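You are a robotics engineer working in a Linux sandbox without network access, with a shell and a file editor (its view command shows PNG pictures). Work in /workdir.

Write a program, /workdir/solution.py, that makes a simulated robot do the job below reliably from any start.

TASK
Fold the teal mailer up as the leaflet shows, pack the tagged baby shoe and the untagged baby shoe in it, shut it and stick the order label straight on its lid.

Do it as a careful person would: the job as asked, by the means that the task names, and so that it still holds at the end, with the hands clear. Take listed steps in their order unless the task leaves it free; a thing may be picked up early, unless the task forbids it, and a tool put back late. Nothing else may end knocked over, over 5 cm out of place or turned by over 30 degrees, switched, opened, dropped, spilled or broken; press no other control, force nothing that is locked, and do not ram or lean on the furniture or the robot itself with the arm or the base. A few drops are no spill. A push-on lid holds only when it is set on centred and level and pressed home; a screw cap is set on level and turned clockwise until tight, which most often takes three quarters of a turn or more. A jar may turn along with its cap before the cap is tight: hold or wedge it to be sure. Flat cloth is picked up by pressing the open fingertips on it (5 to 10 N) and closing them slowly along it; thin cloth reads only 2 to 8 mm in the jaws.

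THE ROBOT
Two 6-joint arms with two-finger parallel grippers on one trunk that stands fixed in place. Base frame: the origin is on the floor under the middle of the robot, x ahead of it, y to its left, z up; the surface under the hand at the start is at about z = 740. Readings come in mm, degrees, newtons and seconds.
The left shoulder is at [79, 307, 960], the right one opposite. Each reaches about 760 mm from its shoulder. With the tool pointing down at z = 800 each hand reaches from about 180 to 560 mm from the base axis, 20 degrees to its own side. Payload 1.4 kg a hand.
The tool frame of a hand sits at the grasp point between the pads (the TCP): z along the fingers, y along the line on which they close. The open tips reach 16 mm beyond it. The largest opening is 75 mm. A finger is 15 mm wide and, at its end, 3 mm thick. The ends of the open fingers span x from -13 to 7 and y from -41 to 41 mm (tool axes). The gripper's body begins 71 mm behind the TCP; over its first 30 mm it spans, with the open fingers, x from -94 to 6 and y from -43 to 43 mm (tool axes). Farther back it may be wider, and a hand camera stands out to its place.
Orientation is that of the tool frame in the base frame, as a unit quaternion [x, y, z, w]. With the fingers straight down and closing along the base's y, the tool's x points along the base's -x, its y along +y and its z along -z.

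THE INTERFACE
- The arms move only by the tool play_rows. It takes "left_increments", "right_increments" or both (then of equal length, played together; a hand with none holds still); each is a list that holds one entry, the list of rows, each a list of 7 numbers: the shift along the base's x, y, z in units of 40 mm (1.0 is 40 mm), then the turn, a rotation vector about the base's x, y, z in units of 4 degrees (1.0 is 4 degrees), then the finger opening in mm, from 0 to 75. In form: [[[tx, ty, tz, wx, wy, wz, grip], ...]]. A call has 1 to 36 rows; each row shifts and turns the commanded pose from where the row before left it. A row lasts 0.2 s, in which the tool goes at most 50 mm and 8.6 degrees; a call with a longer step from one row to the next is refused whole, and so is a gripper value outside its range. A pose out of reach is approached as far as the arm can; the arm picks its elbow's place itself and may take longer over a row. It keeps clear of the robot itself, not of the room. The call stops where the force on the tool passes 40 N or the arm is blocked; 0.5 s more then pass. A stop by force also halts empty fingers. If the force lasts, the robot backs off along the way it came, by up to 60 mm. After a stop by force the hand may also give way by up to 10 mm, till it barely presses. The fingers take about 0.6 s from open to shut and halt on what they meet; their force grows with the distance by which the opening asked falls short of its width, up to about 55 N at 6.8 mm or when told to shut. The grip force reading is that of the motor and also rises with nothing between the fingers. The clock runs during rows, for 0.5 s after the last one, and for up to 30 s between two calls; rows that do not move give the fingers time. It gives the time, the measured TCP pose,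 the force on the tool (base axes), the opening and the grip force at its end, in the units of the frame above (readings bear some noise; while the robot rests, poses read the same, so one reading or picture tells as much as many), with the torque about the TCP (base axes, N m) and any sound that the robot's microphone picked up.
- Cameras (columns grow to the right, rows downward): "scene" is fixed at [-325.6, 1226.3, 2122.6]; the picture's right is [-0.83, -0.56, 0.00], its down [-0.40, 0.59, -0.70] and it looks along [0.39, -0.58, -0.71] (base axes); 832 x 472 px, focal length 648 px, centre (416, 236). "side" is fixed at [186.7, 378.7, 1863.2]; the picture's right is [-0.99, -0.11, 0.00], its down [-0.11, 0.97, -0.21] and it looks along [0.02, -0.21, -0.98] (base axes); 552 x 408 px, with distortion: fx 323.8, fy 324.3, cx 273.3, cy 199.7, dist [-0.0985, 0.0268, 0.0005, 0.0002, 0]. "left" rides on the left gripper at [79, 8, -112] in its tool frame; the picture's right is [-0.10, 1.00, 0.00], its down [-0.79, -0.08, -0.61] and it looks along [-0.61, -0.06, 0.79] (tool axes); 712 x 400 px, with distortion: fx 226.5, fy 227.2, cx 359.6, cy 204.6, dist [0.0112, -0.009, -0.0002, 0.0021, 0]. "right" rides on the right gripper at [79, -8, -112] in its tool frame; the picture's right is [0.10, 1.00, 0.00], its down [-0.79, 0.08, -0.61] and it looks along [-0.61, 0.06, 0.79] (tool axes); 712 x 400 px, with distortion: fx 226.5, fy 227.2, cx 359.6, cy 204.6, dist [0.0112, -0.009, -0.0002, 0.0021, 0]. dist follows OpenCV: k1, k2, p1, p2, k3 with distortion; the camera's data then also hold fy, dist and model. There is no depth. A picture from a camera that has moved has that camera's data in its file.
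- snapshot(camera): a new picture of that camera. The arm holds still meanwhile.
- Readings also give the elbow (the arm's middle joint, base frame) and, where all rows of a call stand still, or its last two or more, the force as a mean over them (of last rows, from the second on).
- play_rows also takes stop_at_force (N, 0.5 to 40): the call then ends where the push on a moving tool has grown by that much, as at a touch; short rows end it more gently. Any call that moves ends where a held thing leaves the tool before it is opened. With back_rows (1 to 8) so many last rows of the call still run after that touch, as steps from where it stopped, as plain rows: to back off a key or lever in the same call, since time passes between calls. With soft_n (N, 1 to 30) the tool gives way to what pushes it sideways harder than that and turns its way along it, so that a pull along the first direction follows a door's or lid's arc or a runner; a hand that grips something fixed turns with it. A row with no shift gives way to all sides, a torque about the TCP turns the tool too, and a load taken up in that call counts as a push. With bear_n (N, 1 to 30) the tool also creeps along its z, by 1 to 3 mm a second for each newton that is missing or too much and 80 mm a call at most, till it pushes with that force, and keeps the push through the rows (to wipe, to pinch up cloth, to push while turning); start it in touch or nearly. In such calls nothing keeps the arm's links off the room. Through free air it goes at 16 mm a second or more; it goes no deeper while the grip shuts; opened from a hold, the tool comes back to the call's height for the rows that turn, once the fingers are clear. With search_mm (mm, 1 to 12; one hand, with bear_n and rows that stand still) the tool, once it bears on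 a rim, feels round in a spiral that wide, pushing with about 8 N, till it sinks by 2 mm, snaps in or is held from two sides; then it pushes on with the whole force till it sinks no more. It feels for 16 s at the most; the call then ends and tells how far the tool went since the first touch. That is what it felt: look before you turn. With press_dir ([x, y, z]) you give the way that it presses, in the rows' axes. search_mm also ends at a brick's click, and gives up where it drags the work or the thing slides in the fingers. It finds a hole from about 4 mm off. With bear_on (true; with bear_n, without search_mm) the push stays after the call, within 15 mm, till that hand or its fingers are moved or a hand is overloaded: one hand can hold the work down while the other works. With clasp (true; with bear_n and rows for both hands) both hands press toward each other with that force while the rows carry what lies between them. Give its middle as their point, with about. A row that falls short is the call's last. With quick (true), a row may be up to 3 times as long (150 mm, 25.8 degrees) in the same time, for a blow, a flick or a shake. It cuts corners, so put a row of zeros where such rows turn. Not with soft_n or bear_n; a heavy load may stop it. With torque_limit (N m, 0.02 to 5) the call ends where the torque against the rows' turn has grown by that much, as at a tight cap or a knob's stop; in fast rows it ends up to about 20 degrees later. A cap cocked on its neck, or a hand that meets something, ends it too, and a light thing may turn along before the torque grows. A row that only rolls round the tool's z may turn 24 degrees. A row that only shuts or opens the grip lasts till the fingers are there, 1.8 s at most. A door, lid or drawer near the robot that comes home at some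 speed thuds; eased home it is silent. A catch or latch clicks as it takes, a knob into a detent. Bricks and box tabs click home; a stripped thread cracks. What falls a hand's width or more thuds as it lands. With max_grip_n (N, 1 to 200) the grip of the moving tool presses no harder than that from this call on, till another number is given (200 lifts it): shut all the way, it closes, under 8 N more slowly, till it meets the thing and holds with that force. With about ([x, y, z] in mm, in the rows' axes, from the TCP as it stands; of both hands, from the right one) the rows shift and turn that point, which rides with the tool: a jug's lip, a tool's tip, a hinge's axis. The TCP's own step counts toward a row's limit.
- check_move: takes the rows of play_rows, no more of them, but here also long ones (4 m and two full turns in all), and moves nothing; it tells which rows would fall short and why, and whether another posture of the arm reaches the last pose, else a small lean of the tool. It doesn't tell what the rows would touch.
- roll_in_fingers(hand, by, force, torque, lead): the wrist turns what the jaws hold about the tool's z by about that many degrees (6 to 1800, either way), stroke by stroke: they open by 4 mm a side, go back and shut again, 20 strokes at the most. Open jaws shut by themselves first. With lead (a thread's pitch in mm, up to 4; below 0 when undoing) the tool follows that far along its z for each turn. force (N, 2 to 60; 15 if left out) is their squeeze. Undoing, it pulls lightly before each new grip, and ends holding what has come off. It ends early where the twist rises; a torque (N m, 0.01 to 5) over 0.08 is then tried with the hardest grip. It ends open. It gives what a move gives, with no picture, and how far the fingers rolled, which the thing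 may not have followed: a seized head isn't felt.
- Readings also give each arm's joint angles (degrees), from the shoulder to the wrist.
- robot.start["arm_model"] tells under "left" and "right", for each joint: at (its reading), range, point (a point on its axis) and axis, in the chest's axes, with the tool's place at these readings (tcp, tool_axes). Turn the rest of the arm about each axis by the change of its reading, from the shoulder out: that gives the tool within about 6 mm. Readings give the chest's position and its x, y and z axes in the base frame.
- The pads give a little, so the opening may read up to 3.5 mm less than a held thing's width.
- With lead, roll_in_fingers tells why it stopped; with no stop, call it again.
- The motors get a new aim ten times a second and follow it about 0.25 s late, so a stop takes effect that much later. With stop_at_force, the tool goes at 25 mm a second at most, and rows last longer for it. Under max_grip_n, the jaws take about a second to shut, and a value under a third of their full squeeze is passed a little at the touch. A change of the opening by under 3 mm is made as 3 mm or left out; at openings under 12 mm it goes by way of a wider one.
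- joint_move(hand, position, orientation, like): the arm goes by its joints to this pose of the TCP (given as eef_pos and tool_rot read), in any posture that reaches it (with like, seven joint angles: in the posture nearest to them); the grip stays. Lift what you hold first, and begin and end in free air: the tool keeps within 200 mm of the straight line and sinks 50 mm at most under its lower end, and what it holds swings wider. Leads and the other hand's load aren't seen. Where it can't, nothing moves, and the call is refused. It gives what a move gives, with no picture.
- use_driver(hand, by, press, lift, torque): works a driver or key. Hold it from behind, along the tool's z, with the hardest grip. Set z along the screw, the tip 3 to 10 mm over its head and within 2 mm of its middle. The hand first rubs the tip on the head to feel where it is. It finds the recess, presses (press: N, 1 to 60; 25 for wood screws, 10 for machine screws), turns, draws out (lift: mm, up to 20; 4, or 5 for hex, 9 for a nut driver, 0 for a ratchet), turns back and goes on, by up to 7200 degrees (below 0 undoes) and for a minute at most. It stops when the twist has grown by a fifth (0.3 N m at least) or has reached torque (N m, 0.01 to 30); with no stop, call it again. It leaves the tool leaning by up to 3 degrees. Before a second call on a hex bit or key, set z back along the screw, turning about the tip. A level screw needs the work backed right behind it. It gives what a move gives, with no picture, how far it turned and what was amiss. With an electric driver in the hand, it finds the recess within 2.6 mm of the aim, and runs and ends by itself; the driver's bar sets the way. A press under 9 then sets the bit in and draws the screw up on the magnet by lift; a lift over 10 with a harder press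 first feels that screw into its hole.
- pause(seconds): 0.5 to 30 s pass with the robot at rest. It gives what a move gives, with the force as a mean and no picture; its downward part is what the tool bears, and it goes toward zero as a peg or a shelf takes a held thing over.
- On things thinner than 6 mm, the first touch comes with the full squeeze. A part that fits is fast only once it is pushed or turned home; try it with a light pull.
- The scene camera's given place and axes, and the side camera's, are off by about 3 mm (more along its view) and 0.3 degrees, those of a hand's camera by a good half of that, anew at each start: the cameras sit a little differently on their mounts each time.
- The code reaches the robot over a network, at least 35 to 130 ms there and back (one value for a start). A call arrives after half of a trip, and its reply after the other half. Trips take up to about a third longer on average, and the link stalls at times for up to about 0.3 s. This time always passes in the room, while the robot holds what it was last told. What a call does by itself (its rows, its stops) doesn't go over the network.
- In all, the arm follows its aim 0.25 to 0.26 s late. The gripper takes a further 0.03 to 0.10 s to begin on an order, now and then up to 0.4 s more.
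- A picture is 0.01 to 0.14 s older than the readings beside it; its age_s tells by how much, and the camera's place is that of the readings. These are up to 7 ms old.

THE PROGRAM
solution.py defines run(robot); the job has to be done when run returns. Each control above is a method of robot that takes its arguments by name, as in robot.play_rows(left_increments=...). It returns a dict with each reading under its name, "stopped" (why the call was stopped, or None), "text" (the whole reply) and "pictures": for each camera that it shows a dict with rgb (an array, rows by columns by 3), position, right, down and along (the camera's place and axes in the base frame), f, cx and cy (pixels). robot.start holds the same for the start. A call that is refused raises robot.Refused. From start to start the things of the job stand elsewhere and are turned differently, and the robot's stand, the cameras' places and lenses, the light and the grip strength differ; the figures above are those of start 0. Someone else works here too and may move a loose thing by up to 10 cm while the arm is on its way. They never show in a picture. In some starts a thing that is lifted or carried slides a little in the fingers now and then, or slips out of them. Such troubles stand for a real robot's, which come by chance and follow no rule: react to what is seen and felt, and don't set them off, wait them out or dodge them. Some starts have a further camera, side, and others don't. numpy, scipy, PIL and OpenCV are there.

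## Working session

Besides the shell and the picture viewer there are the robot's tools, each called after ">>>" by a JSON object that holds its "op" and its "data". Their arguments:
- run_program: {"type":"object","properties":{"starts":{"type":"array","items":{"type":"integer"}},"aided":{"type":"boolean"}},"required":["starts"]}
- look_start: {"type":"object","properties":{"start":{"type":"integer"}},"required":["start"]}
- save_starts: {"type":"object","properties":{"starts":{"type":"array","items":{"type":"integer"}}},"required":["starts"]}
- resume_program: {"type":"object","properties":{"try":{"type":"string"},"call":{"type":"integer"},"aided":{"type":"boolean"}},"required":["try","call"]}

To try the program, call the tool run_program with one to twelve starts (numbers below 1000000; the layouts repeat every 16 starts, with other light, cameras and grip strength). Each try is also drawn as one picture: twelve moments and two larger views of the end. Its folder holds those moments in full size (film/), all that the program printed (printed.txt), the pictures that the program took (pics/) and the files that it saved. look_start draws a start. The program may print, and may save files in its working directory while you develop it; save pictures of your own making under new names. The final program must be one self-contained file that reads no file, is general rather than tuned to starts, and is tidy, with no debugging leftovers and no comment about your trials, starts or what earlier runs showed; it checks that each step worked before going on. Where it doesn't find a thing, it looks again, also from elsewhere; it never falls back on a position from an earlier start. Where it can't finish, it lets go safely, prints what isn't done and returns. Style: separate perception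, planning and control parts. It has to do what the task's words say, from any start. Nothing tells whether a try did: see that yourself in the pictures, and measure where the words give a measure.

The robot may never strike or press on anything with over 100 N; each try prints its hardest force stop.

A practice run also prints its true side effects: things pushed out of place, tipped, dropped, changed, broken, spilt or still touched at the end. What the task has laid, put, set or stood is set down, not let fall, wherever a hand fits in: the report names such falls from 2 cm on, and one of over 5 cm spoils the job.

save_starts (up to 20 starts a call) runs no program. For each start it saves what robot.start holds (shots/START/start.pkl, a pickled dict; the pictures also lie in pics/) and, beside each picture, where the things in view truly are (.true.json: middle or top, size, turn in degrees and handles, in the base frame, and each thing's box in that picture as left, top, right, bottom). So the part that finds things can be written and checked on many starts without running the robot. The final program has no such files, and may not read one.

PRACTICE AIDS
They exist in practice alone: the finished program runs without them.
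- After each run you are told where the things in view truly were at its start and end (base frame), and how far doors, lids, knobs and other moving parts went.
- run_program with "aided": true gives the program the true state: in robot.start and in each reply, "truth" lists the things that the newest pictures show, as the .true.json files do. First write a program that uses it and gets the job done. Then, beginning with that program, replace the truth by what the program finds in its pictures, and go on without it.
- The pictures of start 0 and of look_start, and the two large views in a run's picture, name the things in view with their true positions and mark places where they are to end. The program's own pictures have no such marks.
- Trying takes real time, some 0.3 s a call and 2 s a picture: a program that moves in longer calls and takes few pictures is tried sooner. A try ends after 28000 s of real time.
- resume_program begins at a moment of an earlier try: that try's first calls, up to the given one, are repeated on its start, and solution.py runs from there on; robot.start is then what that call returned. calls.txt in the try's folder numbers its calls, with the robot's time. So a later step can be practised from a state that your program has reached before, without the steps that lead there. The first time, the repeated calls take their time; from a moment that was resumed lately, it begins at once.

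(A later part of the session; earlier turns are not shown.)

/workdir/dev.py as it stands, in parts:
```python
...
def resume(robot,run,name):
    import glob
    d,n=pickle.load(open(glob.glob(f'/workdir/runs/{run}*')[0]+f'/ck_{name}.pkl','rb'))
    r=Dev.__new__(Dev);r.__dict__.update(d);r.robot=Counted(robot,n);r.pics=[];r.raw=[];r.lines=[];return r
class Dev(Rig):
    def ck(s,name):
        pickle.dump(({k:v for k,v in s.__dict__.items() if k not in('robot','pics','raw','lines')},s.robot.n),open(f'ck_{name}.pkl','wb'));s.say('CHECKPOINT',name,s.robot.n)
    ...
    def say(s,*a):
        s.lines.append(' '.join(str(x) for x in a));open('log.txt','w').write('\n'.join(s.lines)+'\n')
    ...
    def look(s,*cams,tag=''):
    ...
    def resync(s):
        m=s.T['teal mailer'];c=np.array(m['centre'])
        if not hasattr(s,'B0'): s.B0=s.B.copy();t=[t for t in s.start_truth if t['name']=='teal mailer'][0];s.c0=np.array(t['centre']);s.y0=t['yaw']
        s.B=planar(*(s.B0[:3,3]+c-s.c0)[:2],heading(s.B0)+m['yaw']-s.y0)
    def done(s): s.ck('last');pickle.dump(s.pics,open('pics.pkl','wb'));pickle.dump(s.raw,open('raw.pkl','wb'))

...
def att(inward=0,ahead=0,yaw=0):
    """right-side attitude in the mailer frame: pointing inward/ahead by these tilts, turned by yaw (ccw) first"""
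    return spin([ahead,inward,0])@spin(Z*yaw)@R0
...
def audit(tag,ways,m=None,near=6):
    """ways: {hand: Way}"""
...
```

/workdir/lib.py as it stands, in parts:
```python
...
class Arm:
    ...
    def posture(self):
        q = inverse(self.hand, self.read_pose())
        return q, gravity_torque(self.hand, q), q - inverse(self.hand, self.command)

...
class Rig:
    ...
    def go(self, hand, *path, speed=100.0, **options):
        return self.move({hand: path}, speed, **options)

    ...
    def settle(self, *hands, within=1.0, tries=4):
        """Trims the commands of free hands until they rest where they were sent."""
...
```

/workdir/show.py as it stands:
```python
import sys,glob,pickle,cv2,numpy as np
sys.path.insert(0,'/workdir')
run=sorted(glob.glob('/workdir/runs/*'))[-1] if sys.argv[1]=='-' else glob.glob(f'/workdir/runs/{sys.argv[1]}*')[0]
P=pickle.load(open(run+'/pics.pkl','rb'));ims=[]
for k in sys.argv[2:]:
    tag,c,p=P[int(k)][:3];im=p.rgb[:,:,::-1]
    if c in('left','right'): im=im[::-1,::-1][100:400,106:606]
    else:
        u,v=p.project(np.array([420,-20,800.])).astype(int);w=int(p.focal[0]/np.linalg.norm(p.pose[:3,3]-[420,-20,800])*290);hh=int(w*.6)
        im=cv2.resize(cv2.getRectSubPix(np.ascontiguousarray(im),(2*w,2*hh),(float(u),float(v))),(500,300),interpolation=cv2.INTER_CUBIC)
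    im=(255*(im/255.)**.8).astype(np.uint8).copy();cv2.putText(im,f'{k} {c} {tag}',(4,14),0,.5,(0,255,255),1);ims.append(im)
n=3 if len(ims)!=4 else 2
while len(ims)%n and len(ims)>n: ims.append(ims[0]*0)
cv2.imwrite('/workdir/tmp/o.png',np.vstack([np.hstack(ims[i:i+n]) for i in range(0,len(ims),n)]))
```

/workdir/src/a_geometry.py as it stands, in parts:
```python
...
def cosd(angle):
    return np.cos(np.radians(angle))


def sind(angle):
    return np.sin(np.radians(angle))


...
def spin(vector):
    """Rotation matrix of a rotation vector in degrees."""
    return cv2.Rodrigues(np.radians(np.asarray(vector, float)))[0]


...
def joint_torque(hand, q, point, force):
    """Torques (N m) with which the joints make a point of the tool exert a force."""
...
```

```bash
cd /workdir
cat > solution.py <<'E'
import sys
sys.path.insert(0,'/workdir')
from dev import *
def run(robot):
    r=resume(robot,'017','held')
    try: exp(r)
    finally: r.done()
def exp(r):
    h='right'
    trials=[(0,th,ah,F,y) for y,ah in((-84,0),(-84,20),(84,20)) for th,F in((-3,3),(-8,3),(-12,3),(-3,4.5),(-8,2))]+[(50,th,0,3,-84) for th in(-10,-5,0,4)]+[(75,t,0,3,-84) for t in (72,76)]
    for w,th,ah,F,y in trials:
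        R=att(th,ah);tp=[3 if ah else 0,3,16]
        if w==50: tp=[0,-25,16]
        if w==75: tp=[0,-39,16]
        r.go(h,r.w(h,R,tp,[149,y,35],w=w),speed=150);r.go(h,r.w(h,R,tp,[147,y,5]),speed=60);r.settle(h,within=2,tries=2)
        r.go(h,r.w(h,R,tp,[147,y,0],[0,0,-2]),r.w(h,R,tp,[141,y,0],[-F-1,0,-2]),speed=15);out=[r.now(h,tp)[[0,2]]]
        for z in (3,7,11):
            r.go(h,*([r.w(h,R,tp,[141,y,0],[-F,0,0])] if z==3 else []),r.w(h,R,tp,[141-z*z/115,y,z],[-F,0,0]),speed=12);p=r.now(h,tp)
            if p[0]<134: out.append('X');break
            r.look(h);r.lines.pop();out.append(f"({p[0]} {p[2]} {r.ang.get('Rfe' if y<0 else 'Rbe')})")
        r.say(w,th,ah,F,y,*out)
        r.go(h,r.w(h,R,tp,[141,y,12]),r.w(h,R,tp,[149,y,35]),speed=60)
E
python3 dry.py 2>&1 | tail -3
```

```text
dry: time 96 {'L15 tabr': 1, 'L16 tabr': -4, 'L18 tabr': -2}
```

>>> {"op": "resume_program", "data": {"try": "017_start3", "call": 6, "aided": true}}

```text
start 3: the program ran to its end; ended at 203 s after 210 calls; force stops 0; side effects: mailer is still touched; picture: runs/018_start3/film.png
truly, at the start (base frame, mm): teal mailer middle [431.0, -43.0, 741.0], turned -87.0 degrees; tagged baby shoe middle [430.0, 258.0, 761.0], turned 87.0 degrees; teal mailer inside top [435.0, -43.0, 742.0], turned -87.0 degrees; untagged baby shoe middle [610.0, 205.0, 761.0], turned -59.0 degrees; order label middle [542.0, -427.0, 815.0], turned -55.0 degrees; teal mailer right front ear middle [347.0, -159.0, 741.0], turned to -0.0 degrees (shut 90.0, open 0.0); teal mailer left front ear middle [335.0, 63.0, 741.0], turned to -0.0 degrees (shut 90.0, open 0.0); teal mailer right wall top middle [439.0, -189.0, 741.0], turned to 0.0 degrees (shut 90.0, open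 0.0); teal mailer right outer wall middle [437.0, -158.0, 741.0], turned to 0.0 degrees (shut 90.0, open 0.0); teal mailer right inner wall middle [440.0, -220.0, 741.0], turned to 0.0 degrees (shut 90.0, open 0.0); teal mailer left wall top middle [423.0, 103.0, 741.0], turned to 0.0 degrees (shut 90.0, open 0.0); teal mailer left inner wall middle [421.0, 134.0, 741.0], turned to 0.0 degrees (shut 90.0, open 0.0); teal mailer left outer wall middle [425.0, 72.0, 741.0], turned to 0.0 degrees (shut 90.0, open 0.0); teal mailer front wall middle [340.0, -48.0, 741.0], turned to 0.0 degrees (shut 90.0, open 0.0); teal mailer right back ear middle [526.0, -149.0, 741.0], turned to 0.0 degrees (shut 90.0, open 0.0); teal mailer left back ear middle [514.0, 73.0, 741.0], turned to 0.0 degrees (shut 90.0, open 0.0)
truly, at the end (base frame, mm): teal mailer middle [434.0, -43.0, 741.0], turned -86.0 degrees; tagged baby shoe middle [430.0, 258.0, 761.0], turned 87.0 degrees; teal mailer inside top [438.0, -42.0, 742.0], turned -86.0 degrees; untagged baby shoe middle [610.0, 205.0, 761.0], turned -59.0 degrees; order label middle [542.0, -427.0, 815.0], turned -55.0 degrees; teal mailer left outer wall middle [425.0, 72.0, 741.0], turned to 0.0 degrees (shut 90.0, open 0.0); teal mailer left front ear middle [336.0, 61.0, 741.0], turned to 0.0 degrees (shut 90.0, open 0.0); teal mailer right front ear middle [353.0, -160.0, 741.0], turned to 0.1 degrees (shut 90.0, open 0.0); teal mailer front wall middle [343.0, -49.0, 741.0], turned to 0.0 degrees (shut 90.0, open 0.0); teal mailer left wall top middle [423.0, 103.0, 741.0], turned to -0.0 degrees (shut 90.0, open 0.0); teal mailer right wall top middle [445.0, -188.0, 741.0], turned to -0.1 degrees (shut 90.0, open 0.0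); teal mailer right inner wall middle [447.0, -219.0, 741.0], turned to -0.0 degrees (shut 90.0, open 0.0); teal mailer left inner wall middle [420.0, 134.0, 741.0], turned to -0.0 degrees (shut 90.0, open 0.0); teal mailer right outer wall middle [443.0, -157.0, 741.0], turned to 0.2 degrees (shut 90.0, open 0.0); teal mailer left back ear middle [515.0, 75.0, 741.0], turned to 0.0 degrees (shut 90.0, open 0.0); teal mailer back wall middle [525.0, -36.0, 741.0], turned to 0.0 degrees (shut 90.0, open 0.0)
truly, parts that move: teal mailer right front ear turns from 90 (shut) to 0 (open) degrees: -0 at the start, -0 to 12.3 on the way, 0.1 at the end; teal mailer left front ear turns from 90 (shut) to 0 (open) degrees: -0 at the start, -0 to -0 on the way, 0 at the end; teal mailer right wall top turns from 90 (shut) to 0 (open) degrees: 0 at the start, -0.1 to 0 on the way, -0.1 at the end; teal mailer right outer wall turns from 90 (shut) to 0 (open) degrees: 0 at the start, 0 to 0.3 on the way, 0.2 at the end; teal mailer right inner wall turns from 90 (shut) to 0 (open) degrees: 0 at the start, 0 to 0 on the way, -0 at the end; teal mailer left wall top turns from 90 (shut) to 0 (open) degrees: 0 at the start, 0 to 0 on the way, -0 at the end; teal mailer left inner wall turns from 90 (shut) to 0 (open) degrees: 0 at the start, 0 to 0 on the way, -0 at the end; teal mailer left outer wall turns from 90 (shut) to 0 (open) degrees: 0 at the start, 0 to 0 on the way, 0 at the end
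```

```bash
cd /workdir; cat $(ls -d runs/* | tail -1)/log.txt
```

```text
0 -3 0 3 -84 [140.5  -0.8] (140.7 2.7 3.1) (140.0 8.4 8.6) (139.3 11.9 12.3)
0 -8 0 3 -84 [140.9  -0.9] (140.8 0.4 1.0) (140.7 5.4 6.1) (140.0 9.2 9.8)
0 -12 0 3 -84 [140.5  -1. ] (141.4 0.3 1.0) (140.9 5.7 6.3) (139.8 10.2 11.0)
0 -3 0 4.5 -84 [139.6  -0.6] (140.1 2.6 2.6) (139.7 6.9 6.9) (138.8 11.4 11.9)
0 -8 0 2 -84 [140.8  -0.8] (141.4 1.1 1.6) (135.4 6.0 1.0) X
0 -3 20 3 -84 [140.4  -0. ] (140.8 1.4 1.8) (140.5 5.6 6.2) (139.9 9.2 9.6)
0 -8 20 3 -84 [140.5  -0.2] (140.6 1.3 1.0) (140.4 5.6 5.2) (139.7 9.4 9.2)
0 -12 20 3 -84 [140.5  -0.3] (141.1 1.4 1.3) (140.6 5.8 5.8) (140.1 9.0 8.9)
0 -3 20 4.5 -84 [139.8   0.1] (139.9 1.7 1.1) (139.7 5.7 5.0) (139.0 10.2 9.6)
0 -8 20 2 -84 [140.6  -0.4] (141.2 1.5 1.3) (135.3 8.6 0.6) X
0 -3 20 3 84 [139.7  -0.1] (140.0 1.5 1.1) (139.9 2.9 2.3) (139.6 5.5 4.3)
0 -8 20 3 84 [139.4  -0.1] (139.9 1.5 1.8) (139.9 2.1 2.2) (139.4 5.3 5.3)
0 -12 20 3 84 [139.2  -0.6] (139.6 1.3 1.7) (139.5 1.7 1.8) (139.4 4.5 4.5)
0 -3 20 4.5 84 [137.4   0.3] (137.5 1.7 2.0) (137.0 3.8 3.4) (136.3 7.4 7.0)
0 -8 20 2 84 [138.1  -0.1] (138.3 1.5 1.3) (138.2 2.0 1.5) (137.9 6.2 5.4)
50 -10 0 3 -84 [144.9   8.7] (145.3 10.2 -0.0) (143.9 10.8 0.0) (136.2 10.1 0.0)
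50 -5 0 3 -84 [145.2   5. ] (145.6 6.4 -0.0) X
50 0 0 3 -84 [141.6   0.5] X
50 4 0 3 -84 [141.5  -0.6] (142.2 1.8 2.4) (141.7 5.2 5.6) (141.3 8.9 9.3)
  ! 188.3 None ['the right forearm leant on something, up to 14 N: ']
75 72 0 3 -84 [143.6   1.7] (143.6 1.6 -0.0) (143.5 4.0 2.5) (142.9 8.0 6.3)
  ! 195.2 stopped in row 3 (right hand): the arm was blocked; the commanded pose is now the measured one ['the right forearm leant on something, up to 16 N: ', 'stops so far: 1']
  ! 198.2 None ['the right forearm leant on something, up to 31 N: ', 'hardest press of base, trunk or arm so far: 31 N', 'stops so far: 1']
  ! 199.4 None ['the right forearm leant on something, up to 24 N: ', 'hardest press of base, trunk or arm so far: 31 N', 'stops so far: 1']
  ! 200.4 None ['the right forearm leant on something, up to 16 N: ', 'hardest press of base, trunk or arm so far: 31 N', 'stops so far: 1']
  ! 201.5 None ['the right forearm leant on something, up to 15 N: ', 'hardest press of base, trunk or arm so far: 31 N', 'stops so far: 1']
75 76 0 3 -84 [145.3  20.3] (144.1 22.3 0.1) (143.6 22.9 0.1) (143.5 23.2 0.1)
  ! 203.3 None ['the right forearm leant on something, up to 10 N: ', 'hardest press of base, trunk or arm so far: 31 N', 'stops so far: 1']
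CHECKPOINT last 216
```

```bash
cd /workdir
cat >> dev.py <<'E'
def _lift(s,h,R,tp,hinge,run,L,k,top,F=4.2,look=False):
    """hinge: point on the crease abreast of the finger; run: flat direction; k: N m per degree"""
    hinge=np.array([*hinge,0.]);run=np.array([*run,0.]);e=hinge+L*run
    s.go(h,s.w(h,R,tp,e+8*run+25*Z,w=0),speed=150);s.go(h,s.w(h,R,tp,e+6*run+5*Z),speed=60);s.settle(h,within=2,tries=2)
    s.go(h,s.w(h,R,tp,e+6*run,-2*Z),s.w(h,R,tp,e,-F*run-2*Z),speed=15);out=[s.now(h,tp)]
    def way(a):
        u=run*cosd(a)+Z*sind(a);t=Z*cosd(a)-run*sind(a)
        return s.w(h,R,tp,hinge+L*u,k*min(a,.45*a+5.5)*1000/L*t-np.interp(a,[20,60,90],[F,2.2,.8])*u)
    mm=np.degrees(1/L)
    s.go(h,way(0),way(3*mm),way(10*mm),speed=12);out.append(s.now(h,tp))
    s.go(h,*[way(a) for a in np.linspace(10*mm,top,7)[1:]],speed=30);out.append(s.now(h,tp));s.say('lift',*out)
Dev.lift=_lift
E
cat > solution.py <<'E'
import sys
sys.path.insert(0,'/workdir')
from dev import *
def run(robot):
    r=resume(robot,'017','held')
    try: exp(r)
    finally: r.done()
def exp(r):
    h='right';R=att(-5,20);tp=[3,3,16]
    r.lift(h,R,tp,[83.3,84],[1,0],57.5,.001,52);r.look(h)
    r.go(h,r.w(h,R,tp,[135,84,42]),r.w(h,R,tp,[160,84,30]),speed=60);r.look(h);r.ck('ear')
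    tp=[0,-37.5,16]
    def RS(t,ps,ro): return spin(Y*(t-70))@spin(X*ro)@att(70)@spin(Y*-ps)
    R=RS(69,30,0)
    r.go(h,r.w(h,att(35),tp,[170,90,70],w=75),r.w(h,R,tp,[150,95,30]),speed=150);r.settle(h,within=2,tries=2)
    r.go(h,r.w(h,R,tp,[148,98,6]),speed=40);r.settle(h,within=1.5,tries=2);r.say(r.now(h,tp));r.look(h)
    r.go(h,r.w(h,R,tp,[98,102,3],[0,0,-.5]),speed=40);r.say(r.now(h,tp));r.look(h)
    r.go(h,r.w(h,R,tp,[92,102,10],[0,0,.7]),r.w(h,R,tp,[70,101,12],[-1,0,1]),speed=25);r.say(r.now(h,tp));r.look(h,'scene');r.ck('under')
    for a,t,ps,ro in((30,69,30,0),(50,69,30,0),(70,68,25,10),(88,68,18,25)):
        r.go(h,r.w(h,RS(t,ps,ro),tp,[70,62+40*cosd(a),40*sind(a)],5*a/146*np.array([0,-sind(a),cosd(a)])),speed=30);r.say(a,r.now(h,tp));r.look(h)
    r.look('scene','left');r.ck('up')
E
python3 dry.py 2>&1 | tail -3
```

```text
dry: time 16 {}
```

>>> {"op": "resume_program", "data": {"try": "017_start3", "call": 6, "aided": true}}

```text
start 3: the program ran to its end; ended at 39 s after 32 calls; force stops 0; side effects: mailer is still touched; picture: runs/019_start3/film.png
truly, at the start (base frame, mm): teal mailer middle [431.0, -43.0, 741.0], turned -87.0 degrees; tagged baby shoe middle [430.0, 258.0, 761.0], turned 87.0 degrees; teal mailer inside top [435.0, -43.0, 742.0], turned -87.0 degrees; untagged baby shoe middle [610.0, 205.0, 761.0], turned -59.0 degrees; order label middle [542.0, -427.0, 815.0], turned -55.0 degrees; teal mailer right front ear middle [347.0, -159.0, 741.0], turned to -0.0 degrees (shut 90.0, open 0.0); teal mailer left front ear middle [335.0, 63.0, 741.0], turned to -0.0 degrees (shut 90.0, open 0.0); teal mailer right wall top middle [439.0, -189.0, 741.0], turned to 0.0 degrees (shut 90.0, open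 0.0); teal mailer right outer wall middle [437.0, -158.0, 741.0], turned to 0.0 degrees (shut 90.0, open 0.0); teal mailer right inner wall middle [440.0, -220.0, 741.0], turned to 0.0 degrees (shut 90.0, open 0.0); teal mailer left wall top middle [423.0, 103.0, 741.0], turned to 0.0 degrees (shut 90.0, open 0.0); teal mailer left inner wall middle [421.0, 134.0, 741.0], turned to 0.0 degrees (shut 90.0, open 0.0); teal mailer left outer wall middle [425.0, 72.0, 741.0], turned to 0.0 degrees (shut 90.0, open 0.0); teal mailer front wall middle [340.0, -48.0, 741.0], turned to 0.0 degrees (shut 90.0, open 0.0); teal mailer right back ear middle [526.0, -149.0, 741.0], turned to 0.0 degrees (shut 90.0, open 0.0); teal mailer left back ear middle [514.0, 73.0, 741.0], turned to 0.0 degrees (shut 90.0, open 0.0)
truly, at the end (base frame, mm): teal mailer middle [433.0, -42.0, 741.0], turned -86.0 degrees; tagged baby shoe middle [430.0, 258.0, 761.0], turned 87.0 degrees; teal mailer inside top [437.0, -42.0, 742.0], turned -86.0 degrees; untagged baby shoe middle [610.0, 205.0, 761.0], turned -59.0 degrees; order label middle [542.0, -427.0, 815.0], turned -55.0 degrees; teal mailer left outer wall middle [424.0, 73.0, 741.0], turned to 0.0 degrees (shut 90.0, open 0.0); teal mailer left front ear middle [335.0, 62.0, 741.0], turned to 0.0 degrees (shut 90.0, open 0.0); teal mailer front wall middle [343.0, -49.0, 741.0], turned to 0.1 degrees (shut 90.0, open 0.0); teal mailer right outer wall middle [442.0, -157.0, 741.0], turned to 0.3 degrees (shut 90.0, open 0.0); teal mailer left wall top middle [422.0, 104.0, 741.0], turned to -0.0 degrees (shut 90.0, open 0.0); teal mailer right back ear middle [531.0, -146.0, 741.0], turned to -0.0 degrees (shut 90.0, open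 0.0); teal mailer right wall top middle [444.0, -188.0, 741.0], turned to -0.0 degrees (shut 90.0, open 0.0); teal mailer back wall middle [524.0, -35.0, 741.0], turned to -0.0 degrees (shut 90.0, open 0.0); teal mailer left inner wall middle [419.0, 135.0, 741.0], turned to -0.0 degrees (shut 90.0, open 0.0); teal mailer left back ear middle [514.0, 76.0, 741.0], turned to 0.0 degrees (shut 90.0, open 0.0); teal mailer right inner wall middle [447.0, -219.0, 741.0], turned to -0.0 degrees (shut 90.0, open 0.0)
truly, parts that move: teal mailer right front ear turns from 90 (shut) to 0 (open) degrees: -0 at the start, -0 to -0 on the way, -0 at the end; teal mailer left front ear turns from 90 (shut) to 0 (open) degrees: -0 at the start, -0 to -0 on the way, 0 at the end; teal mailer right wall top turns from 90 (shut) to 0 (open) degrees: 0 at the start, 0 to 0 on the way, -0 at the end; teal mailer right outer wall turns from 90 (shut) to 0 (open) degrees: 0 at the start, 0 to 0.3 on the way, 0.3 at the end; teal mailer right inner wall turns from 90 (shut) to 0 (open) degrees: 0 at the start, 0 to 0 on the way, -0 at the end; teal mailer left wall top turns from 90 (shut) to 0 (open) degrees: 0 at the start, 0 to 0 on the way, -0 at the end; teal mailer left inner wall turns from 90 (shut) to 0 (open) degrees: 0 at the start, 0 to 0 on the way, -0 at the end; teal mailer left outer wall turns from 90 (shut) to 0 (open) degrees: 0 at the start, 0 to 0 on the way, 0 at the end
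```

```bash
cd /workdir; cat $(ls -d runs/* | tail -1)/log.txt; python3 show.py - 2 3 4 9 10 11
```

```text
lift [139.2  82.5   0. ] [138.2  84.2   7. ] [107.8  82.8  40.3]
LOOK 0  [432.0, -43.0, 741.0] -86.0 tilt 0 {}
LOOK 1  [432.0, -43.0, 741.0] -86.0 tilt 0 {}
CHECKPOINT ear 16
[150.   99.8   6.5]
LOOK 2  [432.0, -43.0, 741.0] -86.0 tilt 0 {}
[103.9 104.4   3.5]
LOOK 3  [433.0, -42.0, 741.0] -86.0 tilt 0 {'Ro': 0.3}
[67.5 96.9 11.1]
LOOK 4  [433.0, -42.0, 741.0] -86.0 tilt 0 {'Ro': 0.3}
CHECKPOINT under 28
30 [67.5 92.9 17.7]
LOOK 6  [433.0, -42.0, 741.0] -86.0 tilt 0 {'Ro': 0.3}
50 [67.7 81.5 27.6]
LOOK 7  [433.0, -42.0, 741.0] -86.0 tilt 0 {'Ro': 0.3}
70 [63.8 59.8 30.7]
LOOK 8  [433.0, -42.0, 741.0] -86.0 tilt 0 {'Ro': 0.3}
88 [63.1 43.3 31. ]
LOOK 9  [433.0, -42.0, 741.0] -86.0 tilt 0 {'Ro': 0.3}
LOOK 10  [433.0, -42.0, 741.0] -86.0 tilt 0 {'Ro': 0.3}
CHECKPOINT up 38
CHECKPOINT last 38
```

View /workdir/tmp/o.png

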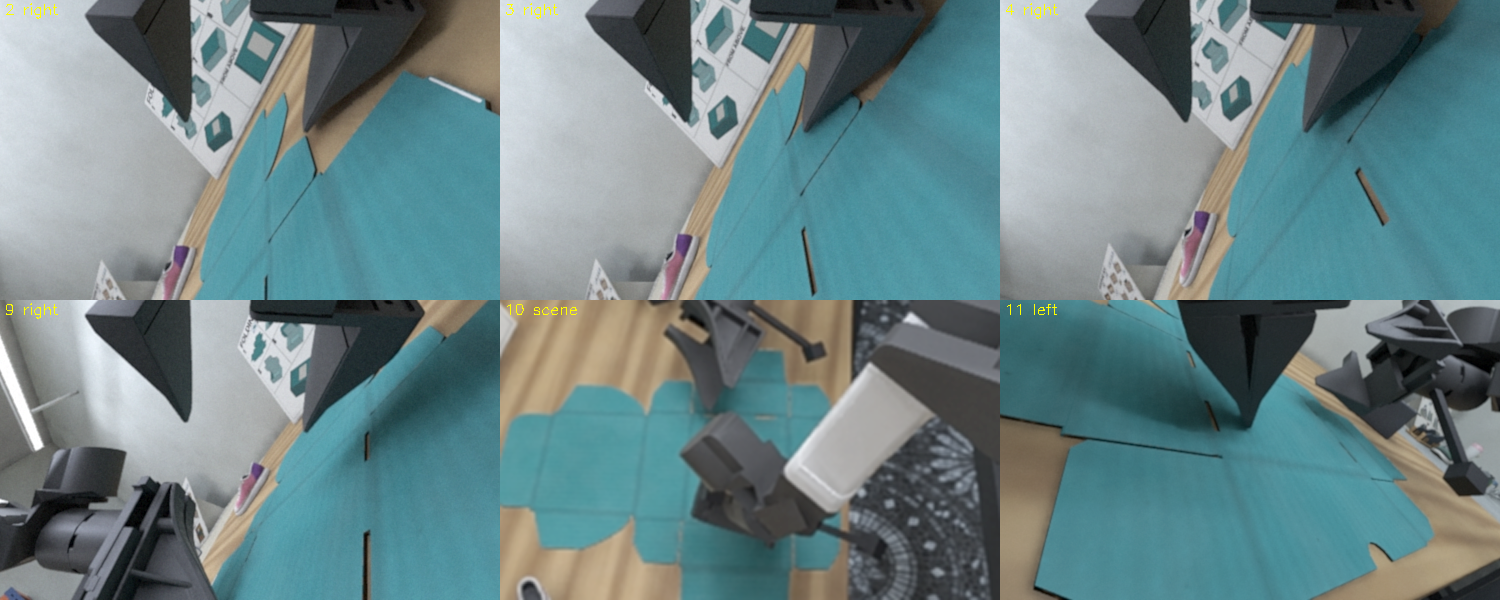

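```bash
cd /workdir; cat > solution.py <<'E'
import sys
sys.path.insert(0,'/workdir')
from dev import *
def run(robot):
    r=resume(robot,'017','held')
    try: exp(r)
    finally: r.done()
def lift(s,h,R,tp,hinge,run,L,k,stops,key,F=4.2,v=12):
    hinge=np.array([*hinge,0.]);run=np.array([*run,0.]);e=hinge+L*run
    s.go(h,s.w(h,R,tp,e+8*run+45*Z,w=0),speed=150);s.go(h,s.w(h,R,tp,e+6*run+5*Z),speed=60);s.settle(h,within=2,tries=2)
    s.go(h,s.w(h,R,tp,e+6*run,-2*Z),s.w(h,R,tp,e,-F*run-2*Z),speed=15);out=[s.now(h,tp)]
    def way(a):
        u=run*cosd(a)+Z*sind(a);t=Z*cosd(a)-run*sind(a)
        return s.w(h,R,tp,hinge+L*u,k*min(a,.45*a+5.5)*1000/L*t-np.interp(a,[20,60,90],[F,2.2,.8])*u)
    a0=0
    for a in stops:
        s.go(h,*[way(b) for b in np.arange(a0,a+.1,2.)[a0>0:]],speed=v);a0=a;s.look(h);s.lines.pop();p=s.now(h,tp)-hinge
        out.append(f"\n   {a}: r {np.hypot(p@run,p[2]):.1f} ang {np.degrees(np.arctan2(p[2],p@run)):.1f} lat {p@np.cross(Z,run):.1f} true {[s.ang.get(k) for k in key]}")
        if np.hypot(p@run,p[2])<L-8 and len(key)==1: break
    s.say('lift',key,*out)
    p=s.now(h,tp);s.go(h,s.w(h,R,tp,p),s.w(h,R,tp,e+15*run+Z*p[2]),s.w(h,R,tp,e+15*run+Z*70),speed=60);s.look(h)
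def exp(r):
    h='right'
    lift(r,h,att(-5,20),[3,3,16],[83.3,84],[1,0],57.5,.001,[4,8,12,16,20,26,34,44,52],['Rbe'])
    lift(r,h,att(-5),[0,3,16],[83.3,-84],[1,0],57.5,.001,[24,52],['Rfe'])
    lift(r,h,att(-5),[0,3,16],[85.9,0],[1,0],119.6,.001,[6,12,20,30],['Ro','Rt','Ri'])
    r.go(h,r.w(h,att(0,0,90),[0,0,16],[120,-130,80]))
    lift(r,h,spin(X*-5)@att(0,0,90),[0,3,16],[40,-62],[0,-1],58.1,.003,[12,24,50,70,90],['F'],F=4.5)
E
python3 dry.py 2>&1 | tail -3
```

```text
dry: time 47 {}
```

>>> {"op": "resume_program", "data": {"try": "017_start3", "call": 6, "aided": true}}

```text
start 3: the program ran to its end; ended at 69 s after 52 calls; force stops 0; side effects: mailer is still touched; picture: runs/020_start3/film.png
truly, at the start (base frame, mm): teal mailer middle [431.0, -43.0, 741.0], turned -87.0 degrees; tagged baby shoe middle [430.0, 258.0, 761.0], turned 87.0 degrees; teal mailer inside top [435.0, -43.0, 742.0], turned -87.0 degrees; untagged baby shoe middle [610.0, 205.0, 761.0], turned -59.0 degrees; order label middle [542.0, -427.0, 815.0], turned -55.0 degrees; teal mailer right front ear middle [347.0, -159.0, 741.0], turned to -0.0 degrees (shut 90.0, open 0.0); teal mailer left front ear middle [335.0, 63.0, 741.0], turned to -0.0 degrees (shut 90.0, open 0.0); teal mailer right wall top middle [439.0, -189.0, 741.0], turned to 0.0 degrees (shut 90.0, open 0.0); teal mailer right outer wall middle [437.0, -158.0, 741.0], turned to 0.0 degrees (shut 90.0, open 0.0); teal mailer right inner wall middle [440.0, -220.0, 741.0], turned to 0.0 degrees (shut 90.0, open 0.0); teal mailer left wall top middle [423.0, 103.0, 741.0], turned to 0.0 degrees (shut 90.0, open 0.0); teal mailer left inner wall middle [421.0, 134.0, 741.0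], turned to 0.0 degrees (shut 90.0, open 0.0); teal mailer left outer wall middle [425.0, 72.0, 741.0], turned to 0.0 degrees (shut 90.0, open 0.0); teal mailer front wall middle [340.0, -48.0, 741.0], turned to 0.0 degrees (shut 90.0, open 0.0); teal mailer right back ear middle [526.0, -149.0, 741.0], turned to 0.0 degrees (shut 90.0, open 0.0); teal mailer left back ear middle [514.0, 73.0, 741.0], turned to 0.0 degrees (shut 90.0, open 0.0)
truly, at the end (base frame, mm): teal mailer middle [434.0, -42.0, 741.0], turned -85.0 degrees; tagged baby shoe middle [430.0, 258.0, 761.0], turned 87.0 degrees; teal mailer inside top [438.0, -42.0, 742.0], turned -85.0 degrees; untagged baby shoe middle [610.0, 205.0, 761.0], turned -59.0 degrees; order label middle [542.0, -427.0, 815.0], turned -55.0 degrees; teal mailer left outer wall middle [424.0, 73.0, 741.0], turned to 0.0 degrees (shut 90.0, open 0.0); teal mailer left front ear middle [335.0, 61.0, 741.0], turned to 0.0 degrees (shut 90.0, open 0.0); teal mailer front wall middle [344.0, -50.0, 741.0], turned to 0.1 degrees (shut 90.0, open 0.0); teal mailer left wall top middle [422.0, 104.0, 741.0], turned to -0.0 degrees (shut 90.0, open 0.0); teal mailer right front ear middle [354.0, -158.0, 751.0], turned to 21.5 degrees (shut 90.0, open 0.0); teal mailer left inner wall middle [419.0, 135.0, 741.0], turned to -0.0 degrees (shut 90.0, open 0.0); teal mailer left back ear middle [514.0, 76.0, 741.0], turned to 0.0 degrees (shut 90.0, open 0.0); teal mailer back wall middle [525.0, -34.0, 741.0], turned to -0.0 degrees (shut 90.0, open 0.0); teal mailer right outer wall middle [444.0, -156.0, 741.0], turned to 0.3 degrees (shut 90.0, open 0.0); teal mailer right wall top middle [446.0, -188.0, 741.0], turned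 to 1.6 degrees (shut 90.0, open 0.0); teal mailer right inner wall middle [449.0, -218.0, 742.0], turned to -1.4 degrees (shut 90.0, open 0.0)
truly, parts that move: teal mailer right front ear turns from 90 (shut) to 0 (open) degrees: -0 at the start, -0 to 49.7 on the way, 21.5 at the end; teal mailer left front ear turns from 90 (shut) to 0 (open) degrees: -0 at the start, -0 to -0 on the way, 0 at the end; teal mailer right wall top turns from 90 (shut) to 0 (open) degrees: 0 at the start, 0 to 17.2 on the way, 1.6 at the end; teal mailer right outer wall turns from 90 (shut) to 0 (open) degrees: 0 at the start, 0 to 13.2 on the way, 0.3 at the end; teal mailer right inner wall turns from 90 (shut) to 0 (open) degrees: 0 at the start, -1.5 to 14.1 on the way, -1.4 at the end; teal mailer left wall top turns from 90 (shut) to 0 (open) degrees: 0 at the start, 0 to 0 on the way, -0 at the end; teal mailer left inner wall turns from 90 (shut) to 0 (open) degrees: 0 at the start, 0 to 0 on the way, -0 at the end; teal mailer left outer wall turns from 90 (shut) to 0 (open) degrees: 0 at the start, 0 to 0 on the way, 0 at the end
```

```bash
cd /workdir; cat $(ls -d runs/* | tail -1)/log.txt
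```

```text
lift ['Rbe'] [139.2  82.1  -0.3] 
   4: r 55.2 ang 2.3 lat -0.4 true [1.4] 
   8: r 55.1 ang 5.0 lat 0.0 true [4.3] 
   12: r 54.8 ang 9.2 lat 0.7 true [8.0] 
   16: r 54.5 ang 13.4 lat 0.5 true [12.5] 
   20: r 54.5 ang 16.7 lat 0.8 true [15.1] 
   26: r 39.9 ang 30.4 lat -1.4 true [0.7]
LOOK 6  [432.0, -43.0, 741.0] -86.0 tilt 0 {'Rbe': 0.7}
lift ['Rfe'] [140.7 -84.1  -1.1] 
   24: r 57.2 ang 20.8 lat 0.2 true [21.0] 
   52: r 57.3 ang 49.2 lat 0.3 true [49.7]
LOOK 9  [432.0, -43.0, 741.0] -86.0 tilt 0 {'Rfe': 21.5}
lift ['Ro', 'Rt', 'Ri'] [203.6  -1.9  -1.5] 
   6: r 117.6 ang 4.2 lat -1.2 true [1.1, 3.5, 3.5] 
   12: r 116.5 ang 10.1 lat -1.1 true [2.9, 7.6, 7.4] 
   20: r 115.5 ang 17.7 lat -0.9 true [6.5, 11.6, 11.3] 
   30: r 114.2 ang 28.6 lat -1.6 true [13.2, 17.2, 14.1]
LOOK 14  [432.0, -43.0, 741.0] -86.0 tilt 0 {'Ri': -1.5, 'Rt': 1.4, 'Ro': 0.4, 'Rfe': 21.5}
lift ['F'] [  39.9 -123.5   -0.1] 
   12: r 59.9 ang 7.0 lat 0.8 true [6.8] 
   24: r 39.8 ang 38.4 lat -8.9 true [0.1]
LOOK 17  [434.0, -42.0, 741.0] -85.0 tilt 0 {'Rfe': 21.5, 'Ro': 0.3, 'Rt': 1.6, 'Ri': -1.4}
CHECKPOINT last 58
```

```bash
cd /workdir; cat > solution.py <<'E'
import sys
sys.path.insert(0,'/workdir')
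from dev import *
def run(robot):
    r=resume(robot,'017','held')
    try: exp(r)
    finally: r.done()
def lift(s,h,R,tp,hinge,run,L,k,key,F,v,down):
    hinge=np.array([*hinge,0.]);run=np.array([*run,0.]);e=hinge+L*run
    s.go(h,s.w(h,R,tp,e+8*run+15*Z,w=0),speed=150);s.go(h,s.w(h,R,tp,e+6*run+4*Z),speed=60);s.settle(h,within=2,tries=1)
    s.go(h,s.w(h,R,tp,e+6*run,-down*Z),s.w(h,R,tp,e,-(F+down*.4)*run-down*Z),speed=20);p=s.now(h,tp)-hinge;r0=p@run
    def way(a):
        u=run*cosd(a)+Z*sind(a);t=Z*cosd(a)-run*sind(a)
        return s.w(h,R,tp,hinge+r0*u,k*min(a,.45*a+5.5)*1000/L*t-F*u)
    out=''
    for n in range(5):
        s.go(h,*([way(0),way(7),way(15)] if n==0 else [way(7),way(15)]),speed=v);q=s.now(h,tp)-hinge
        if np.hypot(q@run,q[2])<r0-5: out+=' X';break
        if n==0: s.look(h);s.lines.pop();out+=f" tip {np.degrees(np.arctan2(q[2],q@run)):.1f} true {s.ang.get(key)}"
        out+=' +'
    p=s.now(h,tp);s.go(h,s.w(h,R,tp,p),s.w(h,R,tp,e+8*run+Z*18),speed=80)
    s.look(h);s.lines.pop();s.resync()
    return f'r0 {r0:.1f}{out} rest {s.ang.get(key)}'
def exp(r):
    h='right'
    T=[(-5,3.3,25,2),(-12,3.3,25,2),(-18,3.3,25,2),(-12,4.5,25,2),(-12,3.3,50,2),(-12,3.3,25,5),(-8,2.7,25,2)]
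    for th,F,v,d in T: r.say('Rbe',th,F,v,d,lift(r,h,att(th,20),[3,3,16],[83.3,84],[1,0],57.5,.001,'Rbe',F,v,d))
    r.go(h,r.w(h,att(0,0,90),[0,0,16],[120,-130,60]))
    for th,F,v,d in T: r.say('F',th,F,v,d,lift(r,h,spin(X*th)@att(0,0,90),[0,3,16],[30,-62],[0,-1],58.1,.003,'F',F,v,d))
E
python3 dry.py 2>&1 | tail -3
```

```text
dry: time 91 {'L10 hh': 2, 'L11 hh': -3, 'L17 hh': -2, 'L21 hh': 8}
```

>>> {"op": "resume_program", "data": {"try": "017_start3", "call": 6, "aided": true}}

```text
start 3: the program ran to its end; ended at 149 s after 127 calls; force stops 0; side effects: mailer is still touched; picture: runs/021_start3/film.png
truly, at the start (base frame, mm): teal mailer middle [431.0, -43.0, 741.0], turned -87.0 degrees; tagged baby shoe middle [430.0, 258.0, 761.0], turned 87.0 degrees; teal mailer inside top [435.0, -43.0, 742.0], turned -87.0 degrees; untagged baby shoe middle [610.0, 205.0, 761.0], turned -59.0 degrees; order label middle [542.0, -427.0, 815.0], turned -55.0 degrees; teal mailer right front ear middle [347.0, -159.0, 741.0], turned to -0.0 degrees (shut 90.0, open 0.0); teal mailer left front ear middle [335.0, 63.0, 741.0], turned to -0.0 degrees (shut 90.0, open 0.0); teal mailer right wall top middle [439.0, -189.0, 741.0], turned to 0.0 degrees (shut 90.0, open 0.0); teal mailer right outer wall middle [437.0, -158.0, 741.0], turned to 0.0 degrees (shut 90.0, open 0.0); teal mailer right inner wall middle [440.0, -220.0, 741.0], turned to 0.0 degrees (shut 90.0, open 0.0); teal mailer left wall top middle [423.0, 103.0, 741.0], turned to 0.0 degrees (shut 90.0, open 0.0); teal mailer left inner wall middle [421.0, 134.0, 741.0], turned to 0.0 degrees (shut 90.0, open 0.0); teal mailer left outer wall middle [425.0, 72.0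, 741.0], turned to 0.0 degrees (shut 90.0, open 0.0); teal mailer front wall middle [340.0, -48.0, 741.0], turned to 0.0 degrees (shut 90.0, open 0.0); teal mailer right back ear middle [526.0, -149.0, 741.0], turned to 0.0 degrees (shut 90.0, open 0.0); teal mailer left back ear middle [514.0, 73.0, 741.0], turned to 0.0 degrees (shut 90.0, open 0.0)
truly, at the end (base frame, mm): teal mailer middle [436.0, -41.0, 741.0], turned -84.0 degrees; tagged baby shoe middle [430.0, 258.0, 761.0], turned 87.0 degrees; teal mailer inside top [440.0, -40.0, 742.0], turned -84.0 degrees; untagged baby shoe middle [610.0, 205.0, 761.0], turned -59.0 degrees; order label middle [542.0, -427.0, 815.0], turned -55.0 degrees; teal mailer front wall middle [346.0, -51.0, 741.0], turned to 0.0 degrees (shut 90.0, open 0.0); teal mailer left outer wall middle [423.0, 74.0, 741.0], turned to 0.0 degrees (shut 90.0, open 0.0); teal mailer left front ear middle [334.0, 60.0, 741.0], turned to 0.1 degrees (shut 90.0, open 0.0); teal mailer left wall top middle [419.0, 105.0, 741.0], turned to -0.0 degrees (shut 90.0, open 0.0); teal mailer right front ear middle [359.0, -161.0, 741.0], turned to 0.0 degrees (shut 90.0, open 0.0); teal mailer left inner wall middle [416.0, 135.0, 741.0], turned to -0.0 degrees (shut 90.0, open 0.0); teal mailer left back ear middle [512.0, 80.0, 741.0], turned to 0.0 degrees (shut 90.0, open 0.0); teal mailer back wall middle [526.0, -30.0, 741.0], turned to -0.0 degrees (shut 90.0, open 0.0); teal mailer right outer wall middle [449.0, -155.0, 741.0], turned to 0.1 degrees (shut 90.0, open 0.0); teal mailer right wall top middle [452.0, -186.0, 741.0], turned to -0.0 degrees (shut 90.0, open 0.0); teal mailer right inner wall middle [456.0, -217.0, 741.0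], turned to -0.0 degrees (shut 90.0, open 0.0)
truly, parts that move: teal mailer right front ear turns from 90 (shut) to 0 (open) degrees: -0 at the start, -0 to -0 on the way, 0 at the end; teal mailer left front ear turns from 90 (shut) to 0 (open) degrees: -0 at the start, -0 to 0.1 on the way, 0.1 at the end; teal mailer right wall top turns from 90 (shut) to 0 (open) degrees: 0 at the start, 0 to 0 on the way, -0 at the end; teal mailer right outer wall turns from 90 (shut) to 0 (open) degrees: 0 at the start, 0 to 0.1 on the way, 0.1 at the end; teal mailer right inner wall turns from 90 (shut) to 0 (open) degrees: 0 at the start, 0 to 0 on the way, -0 at the end; teal mailer left wall top turns from 90 (shut) to 0 (open) degrees: 0 at the start, 0 to 0 on the way, -0 at the end; teal mailer left inner wall turns from 90 (shut) to 0 (open) degrees: 0 at the start, 0 to 0 on the way, -0 at the end; teal mailer left outer wall turns from 90 (shut) to 0 (open) degrees: 0 at the start, 0 to 0 on the way, 0 at the end
```

```bash
cd /workdir; cat $(ls -d runs/* | tail -1)/log.txt
```

```text
Rbe -5 3.3 25 2 r0 56.1 tip 6.6 true 5.7 + + + + + rest 0.5
Rbe -12 3.3 25 2 r0 56.2 tip 8.8 true 8.3 + + + + + rest -0.0
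Rbe -18 3.3 25 2 r0 57.1 tip 9.0 true 9.0 + + + + + rest -0.0
Rbe -12 4.5 25 2 r0 55.7 tip 6.4 true 6.1 + + + + + rest -0.0
Rbe -12 3.3 50 2 r0 55.7 tip 5.9 true 4.9 + + + + + rest 0.1
Rbe -12 3.3 25 5 r0 57.2 tip 6.7 true 6.0 + + + + + rest 0.1
Rbe -8 2.7 25 2 r0 56.1 tip 7.8 true 6.9 + + + + + rest -0.0
F -5 3.3 25 2 r0 62.2 X rest 0.0
F -12 3.3 25 2 r0 50.9 X rest 0.0
F -18 3.3 25 2 r0 54.1 X rest 0.0
F -12 4.5 25 2 r0 35.8 X rest 0.0
F -12 3.3 50 2 r0 48.6 X rest 0.0
F -12 3.3 25 5 r0 62.1 X rest 0.0
F -8 2.7 25 2 r0 54.1 X rest 0.0
CHECKPOINT last 133
```

```bash
cd /workdir; cat > solution.py <<'E'
import sys
sys.path.insert(0,'/workdir')
from dev import *
def run(robot):
    r=resume(robot,'017','held')
    try: exp(r)
    finally: r.done()
def est(s,h,tp):
    a=s[h];q,_,lag=a.posture();tau=(a.DROOP-lag)*a.STIFFNESS
    J=np.array([joint_torque(h,q,np.array(tp,float),e) for e in s.B[:3,:3].T]).T;w=1/(a.FRICTION*a.STIFFNESS)
    return np.linalg.lstsq(J*w[:,None],tau*w,rcond=None)[0]
def lift(s,h,R,tp,hinge,run,L,k,key,F,down=2):
    hinge=np.array([*hinge,0.]);run=np.array([*run,0.]);e=hinge+L*run
    s.go(h,s.w(h,R,tp,e+8*run+15*Z,w=0),speed=150);s.go(h,s.w(h,R,tp,e+6*run+4*Z),speed=40);s.settle(h,within=2,tries=2);s.say('trim',s[h].trim)
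    s.go(h,s.w(h,R,tp,e+6*run,-down*Z),speed=15);s.say(s.now(h,tp),est(s,h,tp))
    s.go(h,s.w(h,R,tp,e,-(F+down*.4)*run-down*Z),speed=15);p=s.now(h,tp)-hinge;r0=p@run;s.say(s.now(h,tp),est(s,h,tp))
    def way(a):
        u=run*cosd(a)+Z*sind(a);t=Z*cosd(a)-run*sind(a)
        return s.w(h,R,tp,hinge+r0*u,k*min(a,.45*a+5.5)*1000/L*t-F*u)
    for a in (0,3,6,8,10,12,14,16,18,20):
        s.go(h,way(a),speed=12);q=s.now(h,tp)-hinge;s.look('left');s.lines.pop()
        s.say(len(s.pics)-1,a,s.now(h,tp),est(s,h,tp),s.ang.get(key))
        if np.hypot(q@run,q[2])<r0-5: break
    p=s.now(h,tp);s.go(h,s.w(h,R,tp,p),s.w(h,R,tp,e+8*run+Z*18),speed=80)
def exp(r):
    h='right'
    r.go(h,r.w(h,att(0,0,90),[0,0,16],[120,-130,60]))
    for th,F,x in ((-3,3.5,50),(-1,4.5,50)): lift(r,h,spin(X*th)@att(0,0,90),[0,3,16],[x,-62],[0,-1],58.1,.003,'F',F)
E
python3 dry.py 2>&1 | tail -3
```

```text
dry: time 14 {}
```

>>> {"op": "resume_program", "data": {"try": "017_start3", "call": 6, "aided": true}}

```text
start 3: the program ran to its end; ended at 43 s after 37 calls; force stops 0; side effects: mailer is still touched; picture: runs/022_start3/film.png
truly, at the start (base frame, mm): teal mailer middle [431.0, -43.0, 741.0], turned -87.0 degrees; tagged baby shoe middle [430.0, 258.0, 761.0], turned 87.0 degrees; teal mailer inside top [435.0, -43.0, 742.0], turned -87.0 degrees; untagged baby shoe middle [610.0, 205.0, 761.0], turned -59.0 degrees; order label middle [542.0, -427.0, 815.0], turned -55.0 degrees; teal mailer right front ear middle [347.0, -159.0, 741.0], turned to -0.0 degrees (shut 90.0, open 0.0); teal mailer left front ear middle [335.0, 63.0, 741.0], turned to -0.0 degrees (shut 90.0, open 0.0); teal mailer right wall top middle [439.0, -189.0, 741.0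], turned to 0.0 degrees (shut 90.0, open 0.0); teal mailer right outer wall middle [437.0, -158.0, 741.0], turned to 0.0 degrees (shut 90.0, open 0.0); teal mailer right inner wall middle [440.0, -220.0, 741.0], turned to 0.0 degrees (shut 90.0, open 0.0); teal mailer left wall top middle [423.0, 103.0, 741.0], turned to 0.0 degrees (shut 90.0, open 0.0); teal mailer left inner wall middle [421.0, 134.0, 741.0], turned to 0.0 degrees (shut 90.0, open 0.0); teal mailer left outer wall middle [425.0, 72.0, 741.0], turned to 0.0 degrees (shut 90.0, open 0.0); teal mailer front wall middle [340.0, -48.0, 741.0], turned to 0.0 degrees (shut 90.0, open 0.0); teal mailer right back ear middle [526.0, -149.0, 741.0], turned to 0.0 degrees (shut 90.0, open 0.0); teal mailer left back ear middle [514.0, 73.0, 741.0], turned to 0.0 degrees (shut 90.0, open 0.0)
truly, at the end (base frame, mm): teal mailer middle [431.0, -43.0, 741.0], turned -87.0 degrees; tagged baby shoe middle [430.0, 258.0, 761.0], turned 87.0 degrees; teal mailer inside top [435.0, -43.0, 742.0], turned -87.0 degrees; untagged baby shoe middle [610.0, 205.0, 761.0], turned -59.0 degrees; order label middle [542.0, -427.0, 815.0], turned -55.0 degrees; teal mailer left outer wall middle [425.0, 71.0, 741.0], turned to 0.0 degrees (shut 90.0, open 0.0); teal mailer front wall middle [341.0, -48.0, 741.0], turned to 0.0 degrees (shut 90.0, open 0.0); teal mailer left front ear middle [336.0, 62.0, 741.0], turned to 0.0 degrees (shut 90.0, open 0.0); teal mailer right front ear middle [348.0, -159.0, 741.0], turned to 0.0 degrees (shut 90.0, open 0.0); teal mailer left wall top middle [423.0, 103.0, 741.0], turned to -0.0 degrees (shut 90.0, open 0.0); teal mailer left inner wall middle [422.0, 133.0, 741.0],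 turned to -0.0 degrees (shut 90.0, open 0.0); teal mailer left back ear middle [515.0, 72.0, 741.0], turned to 0.0 degrees (shut 90.0, open 0.0); teal mailer right outer wall middle [438.0, -158.0, 741.0], turned to 0.0 degrees (shut 90.0, open 0.0); teal mailer back wall middle [522.0, -38.0, 741.0], turned to -0.0 degrees (shut 90.0, open 0.0); teal mailer right wall top middle [440.0, -189.0, 741.0], turned to -0.0 degrees (shut 90.0, open 0.0); teal mailer right inner wall middle [441.0, -220.0, 741.0], turned to -0.0 degrees (shut 90.0, open 0.0)
truly, parts that move: teal mailer right front ear turns from 90 (shut) to 0 (open) degrees: -0 at the start, -0 to -0 on the way, 0 at the end; teal mailer left front ear turns from 90 (shut) to 0 (open) degrees: -0 at the start, -0 to -0 on the way, 0 at the end; teal mailer right wall top turns from 90 (shut) to 0 (open) degrees: 0 at the start, 0 to 0 on the way, -0 at the end; teal mailer right outer wall turns from 90 (shut) to 0 (open) degrees: 0 at the start, 0 to 0 on the way, 0 at the end; teal mailer right inner wall turns from 90 (shut) to 0 (open) degrees: 0 at the start, 0 to 0 on the way, -0 at the end; teal mailer left wall top turns from 90 (shut) to 0 (open) degrees: 0 at the start, 0 to 0 on the way, -0 at the end; teal mailer left inner wall turns from 90 (shut) to 0 (open) degrees: 0 at the start, 0 to 0 on the way, -0 at the end; teal mailer left outer wall turns from 90 (shut) to 0 (open) degrees: 0 at the start, 0 to 0 on the way, 0 at the end
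```

```bash
cd /workdir; cat $(ls -d runs/* | tail -1)/log.txt; python3 show.py - 0 3 5
```

```text
trim [-0.1  0.3 -1.1  1.7 -0.   0.2]
[  48.7 -126.2    1.3] [-0.2 -0.6  0.4]
[  43.9 -100.6    2.8] [0.1 1.1 0.7]
0 0 [ 40.6 -77.2   3.7] [ 0.8 -0.6  4.7] 0.0
trim [ 0.1 -0.1 -1.2  0.6 -0.1 -0.3]
[  48.3 -124.7    1.2] [ 0.1 -0.1 -0.5]
[ 34.4 -82.9   6. ] [0.4 0.1 1.7]
1 0 [ 35.2 -43.7  10.2] [ 0.6 -1.1  2.9] 0.0
2 3 [ 35.9 -44.1  11.8] [ 0.4 -0.6  2.2] 0.0
3 6 [ 36.7 -43.4  12. ] [ 0.2 -0.6  2.4] 0.0
4 8 [ 36.7 -42.8  12.8] [ 0.2 -0.7  3. ] 0.0
5 10 [ 37.3 -43.3  12.8] [ 0.1 -0.8  3.7] 0.0
6 12 [ 36.7 -43.2  14. ] [ 0.1 -0.7  3.5] 0.0
7 14 [ 36.9 -42.5  14.6] [-0.  -0.8  3.6] 0.0
8 16 [ 37.  -42.4  14.7] [-0.  -0.9  3.9] 0.0
9 18 [ 36.9 -42.1  14.7] [ 0.  -1.   4.1] 0.0
10 20 [ 36.8 -42.   14.7] [ 0.  -1.1  4.4] 0.0
CHECKPOINT last 43
```

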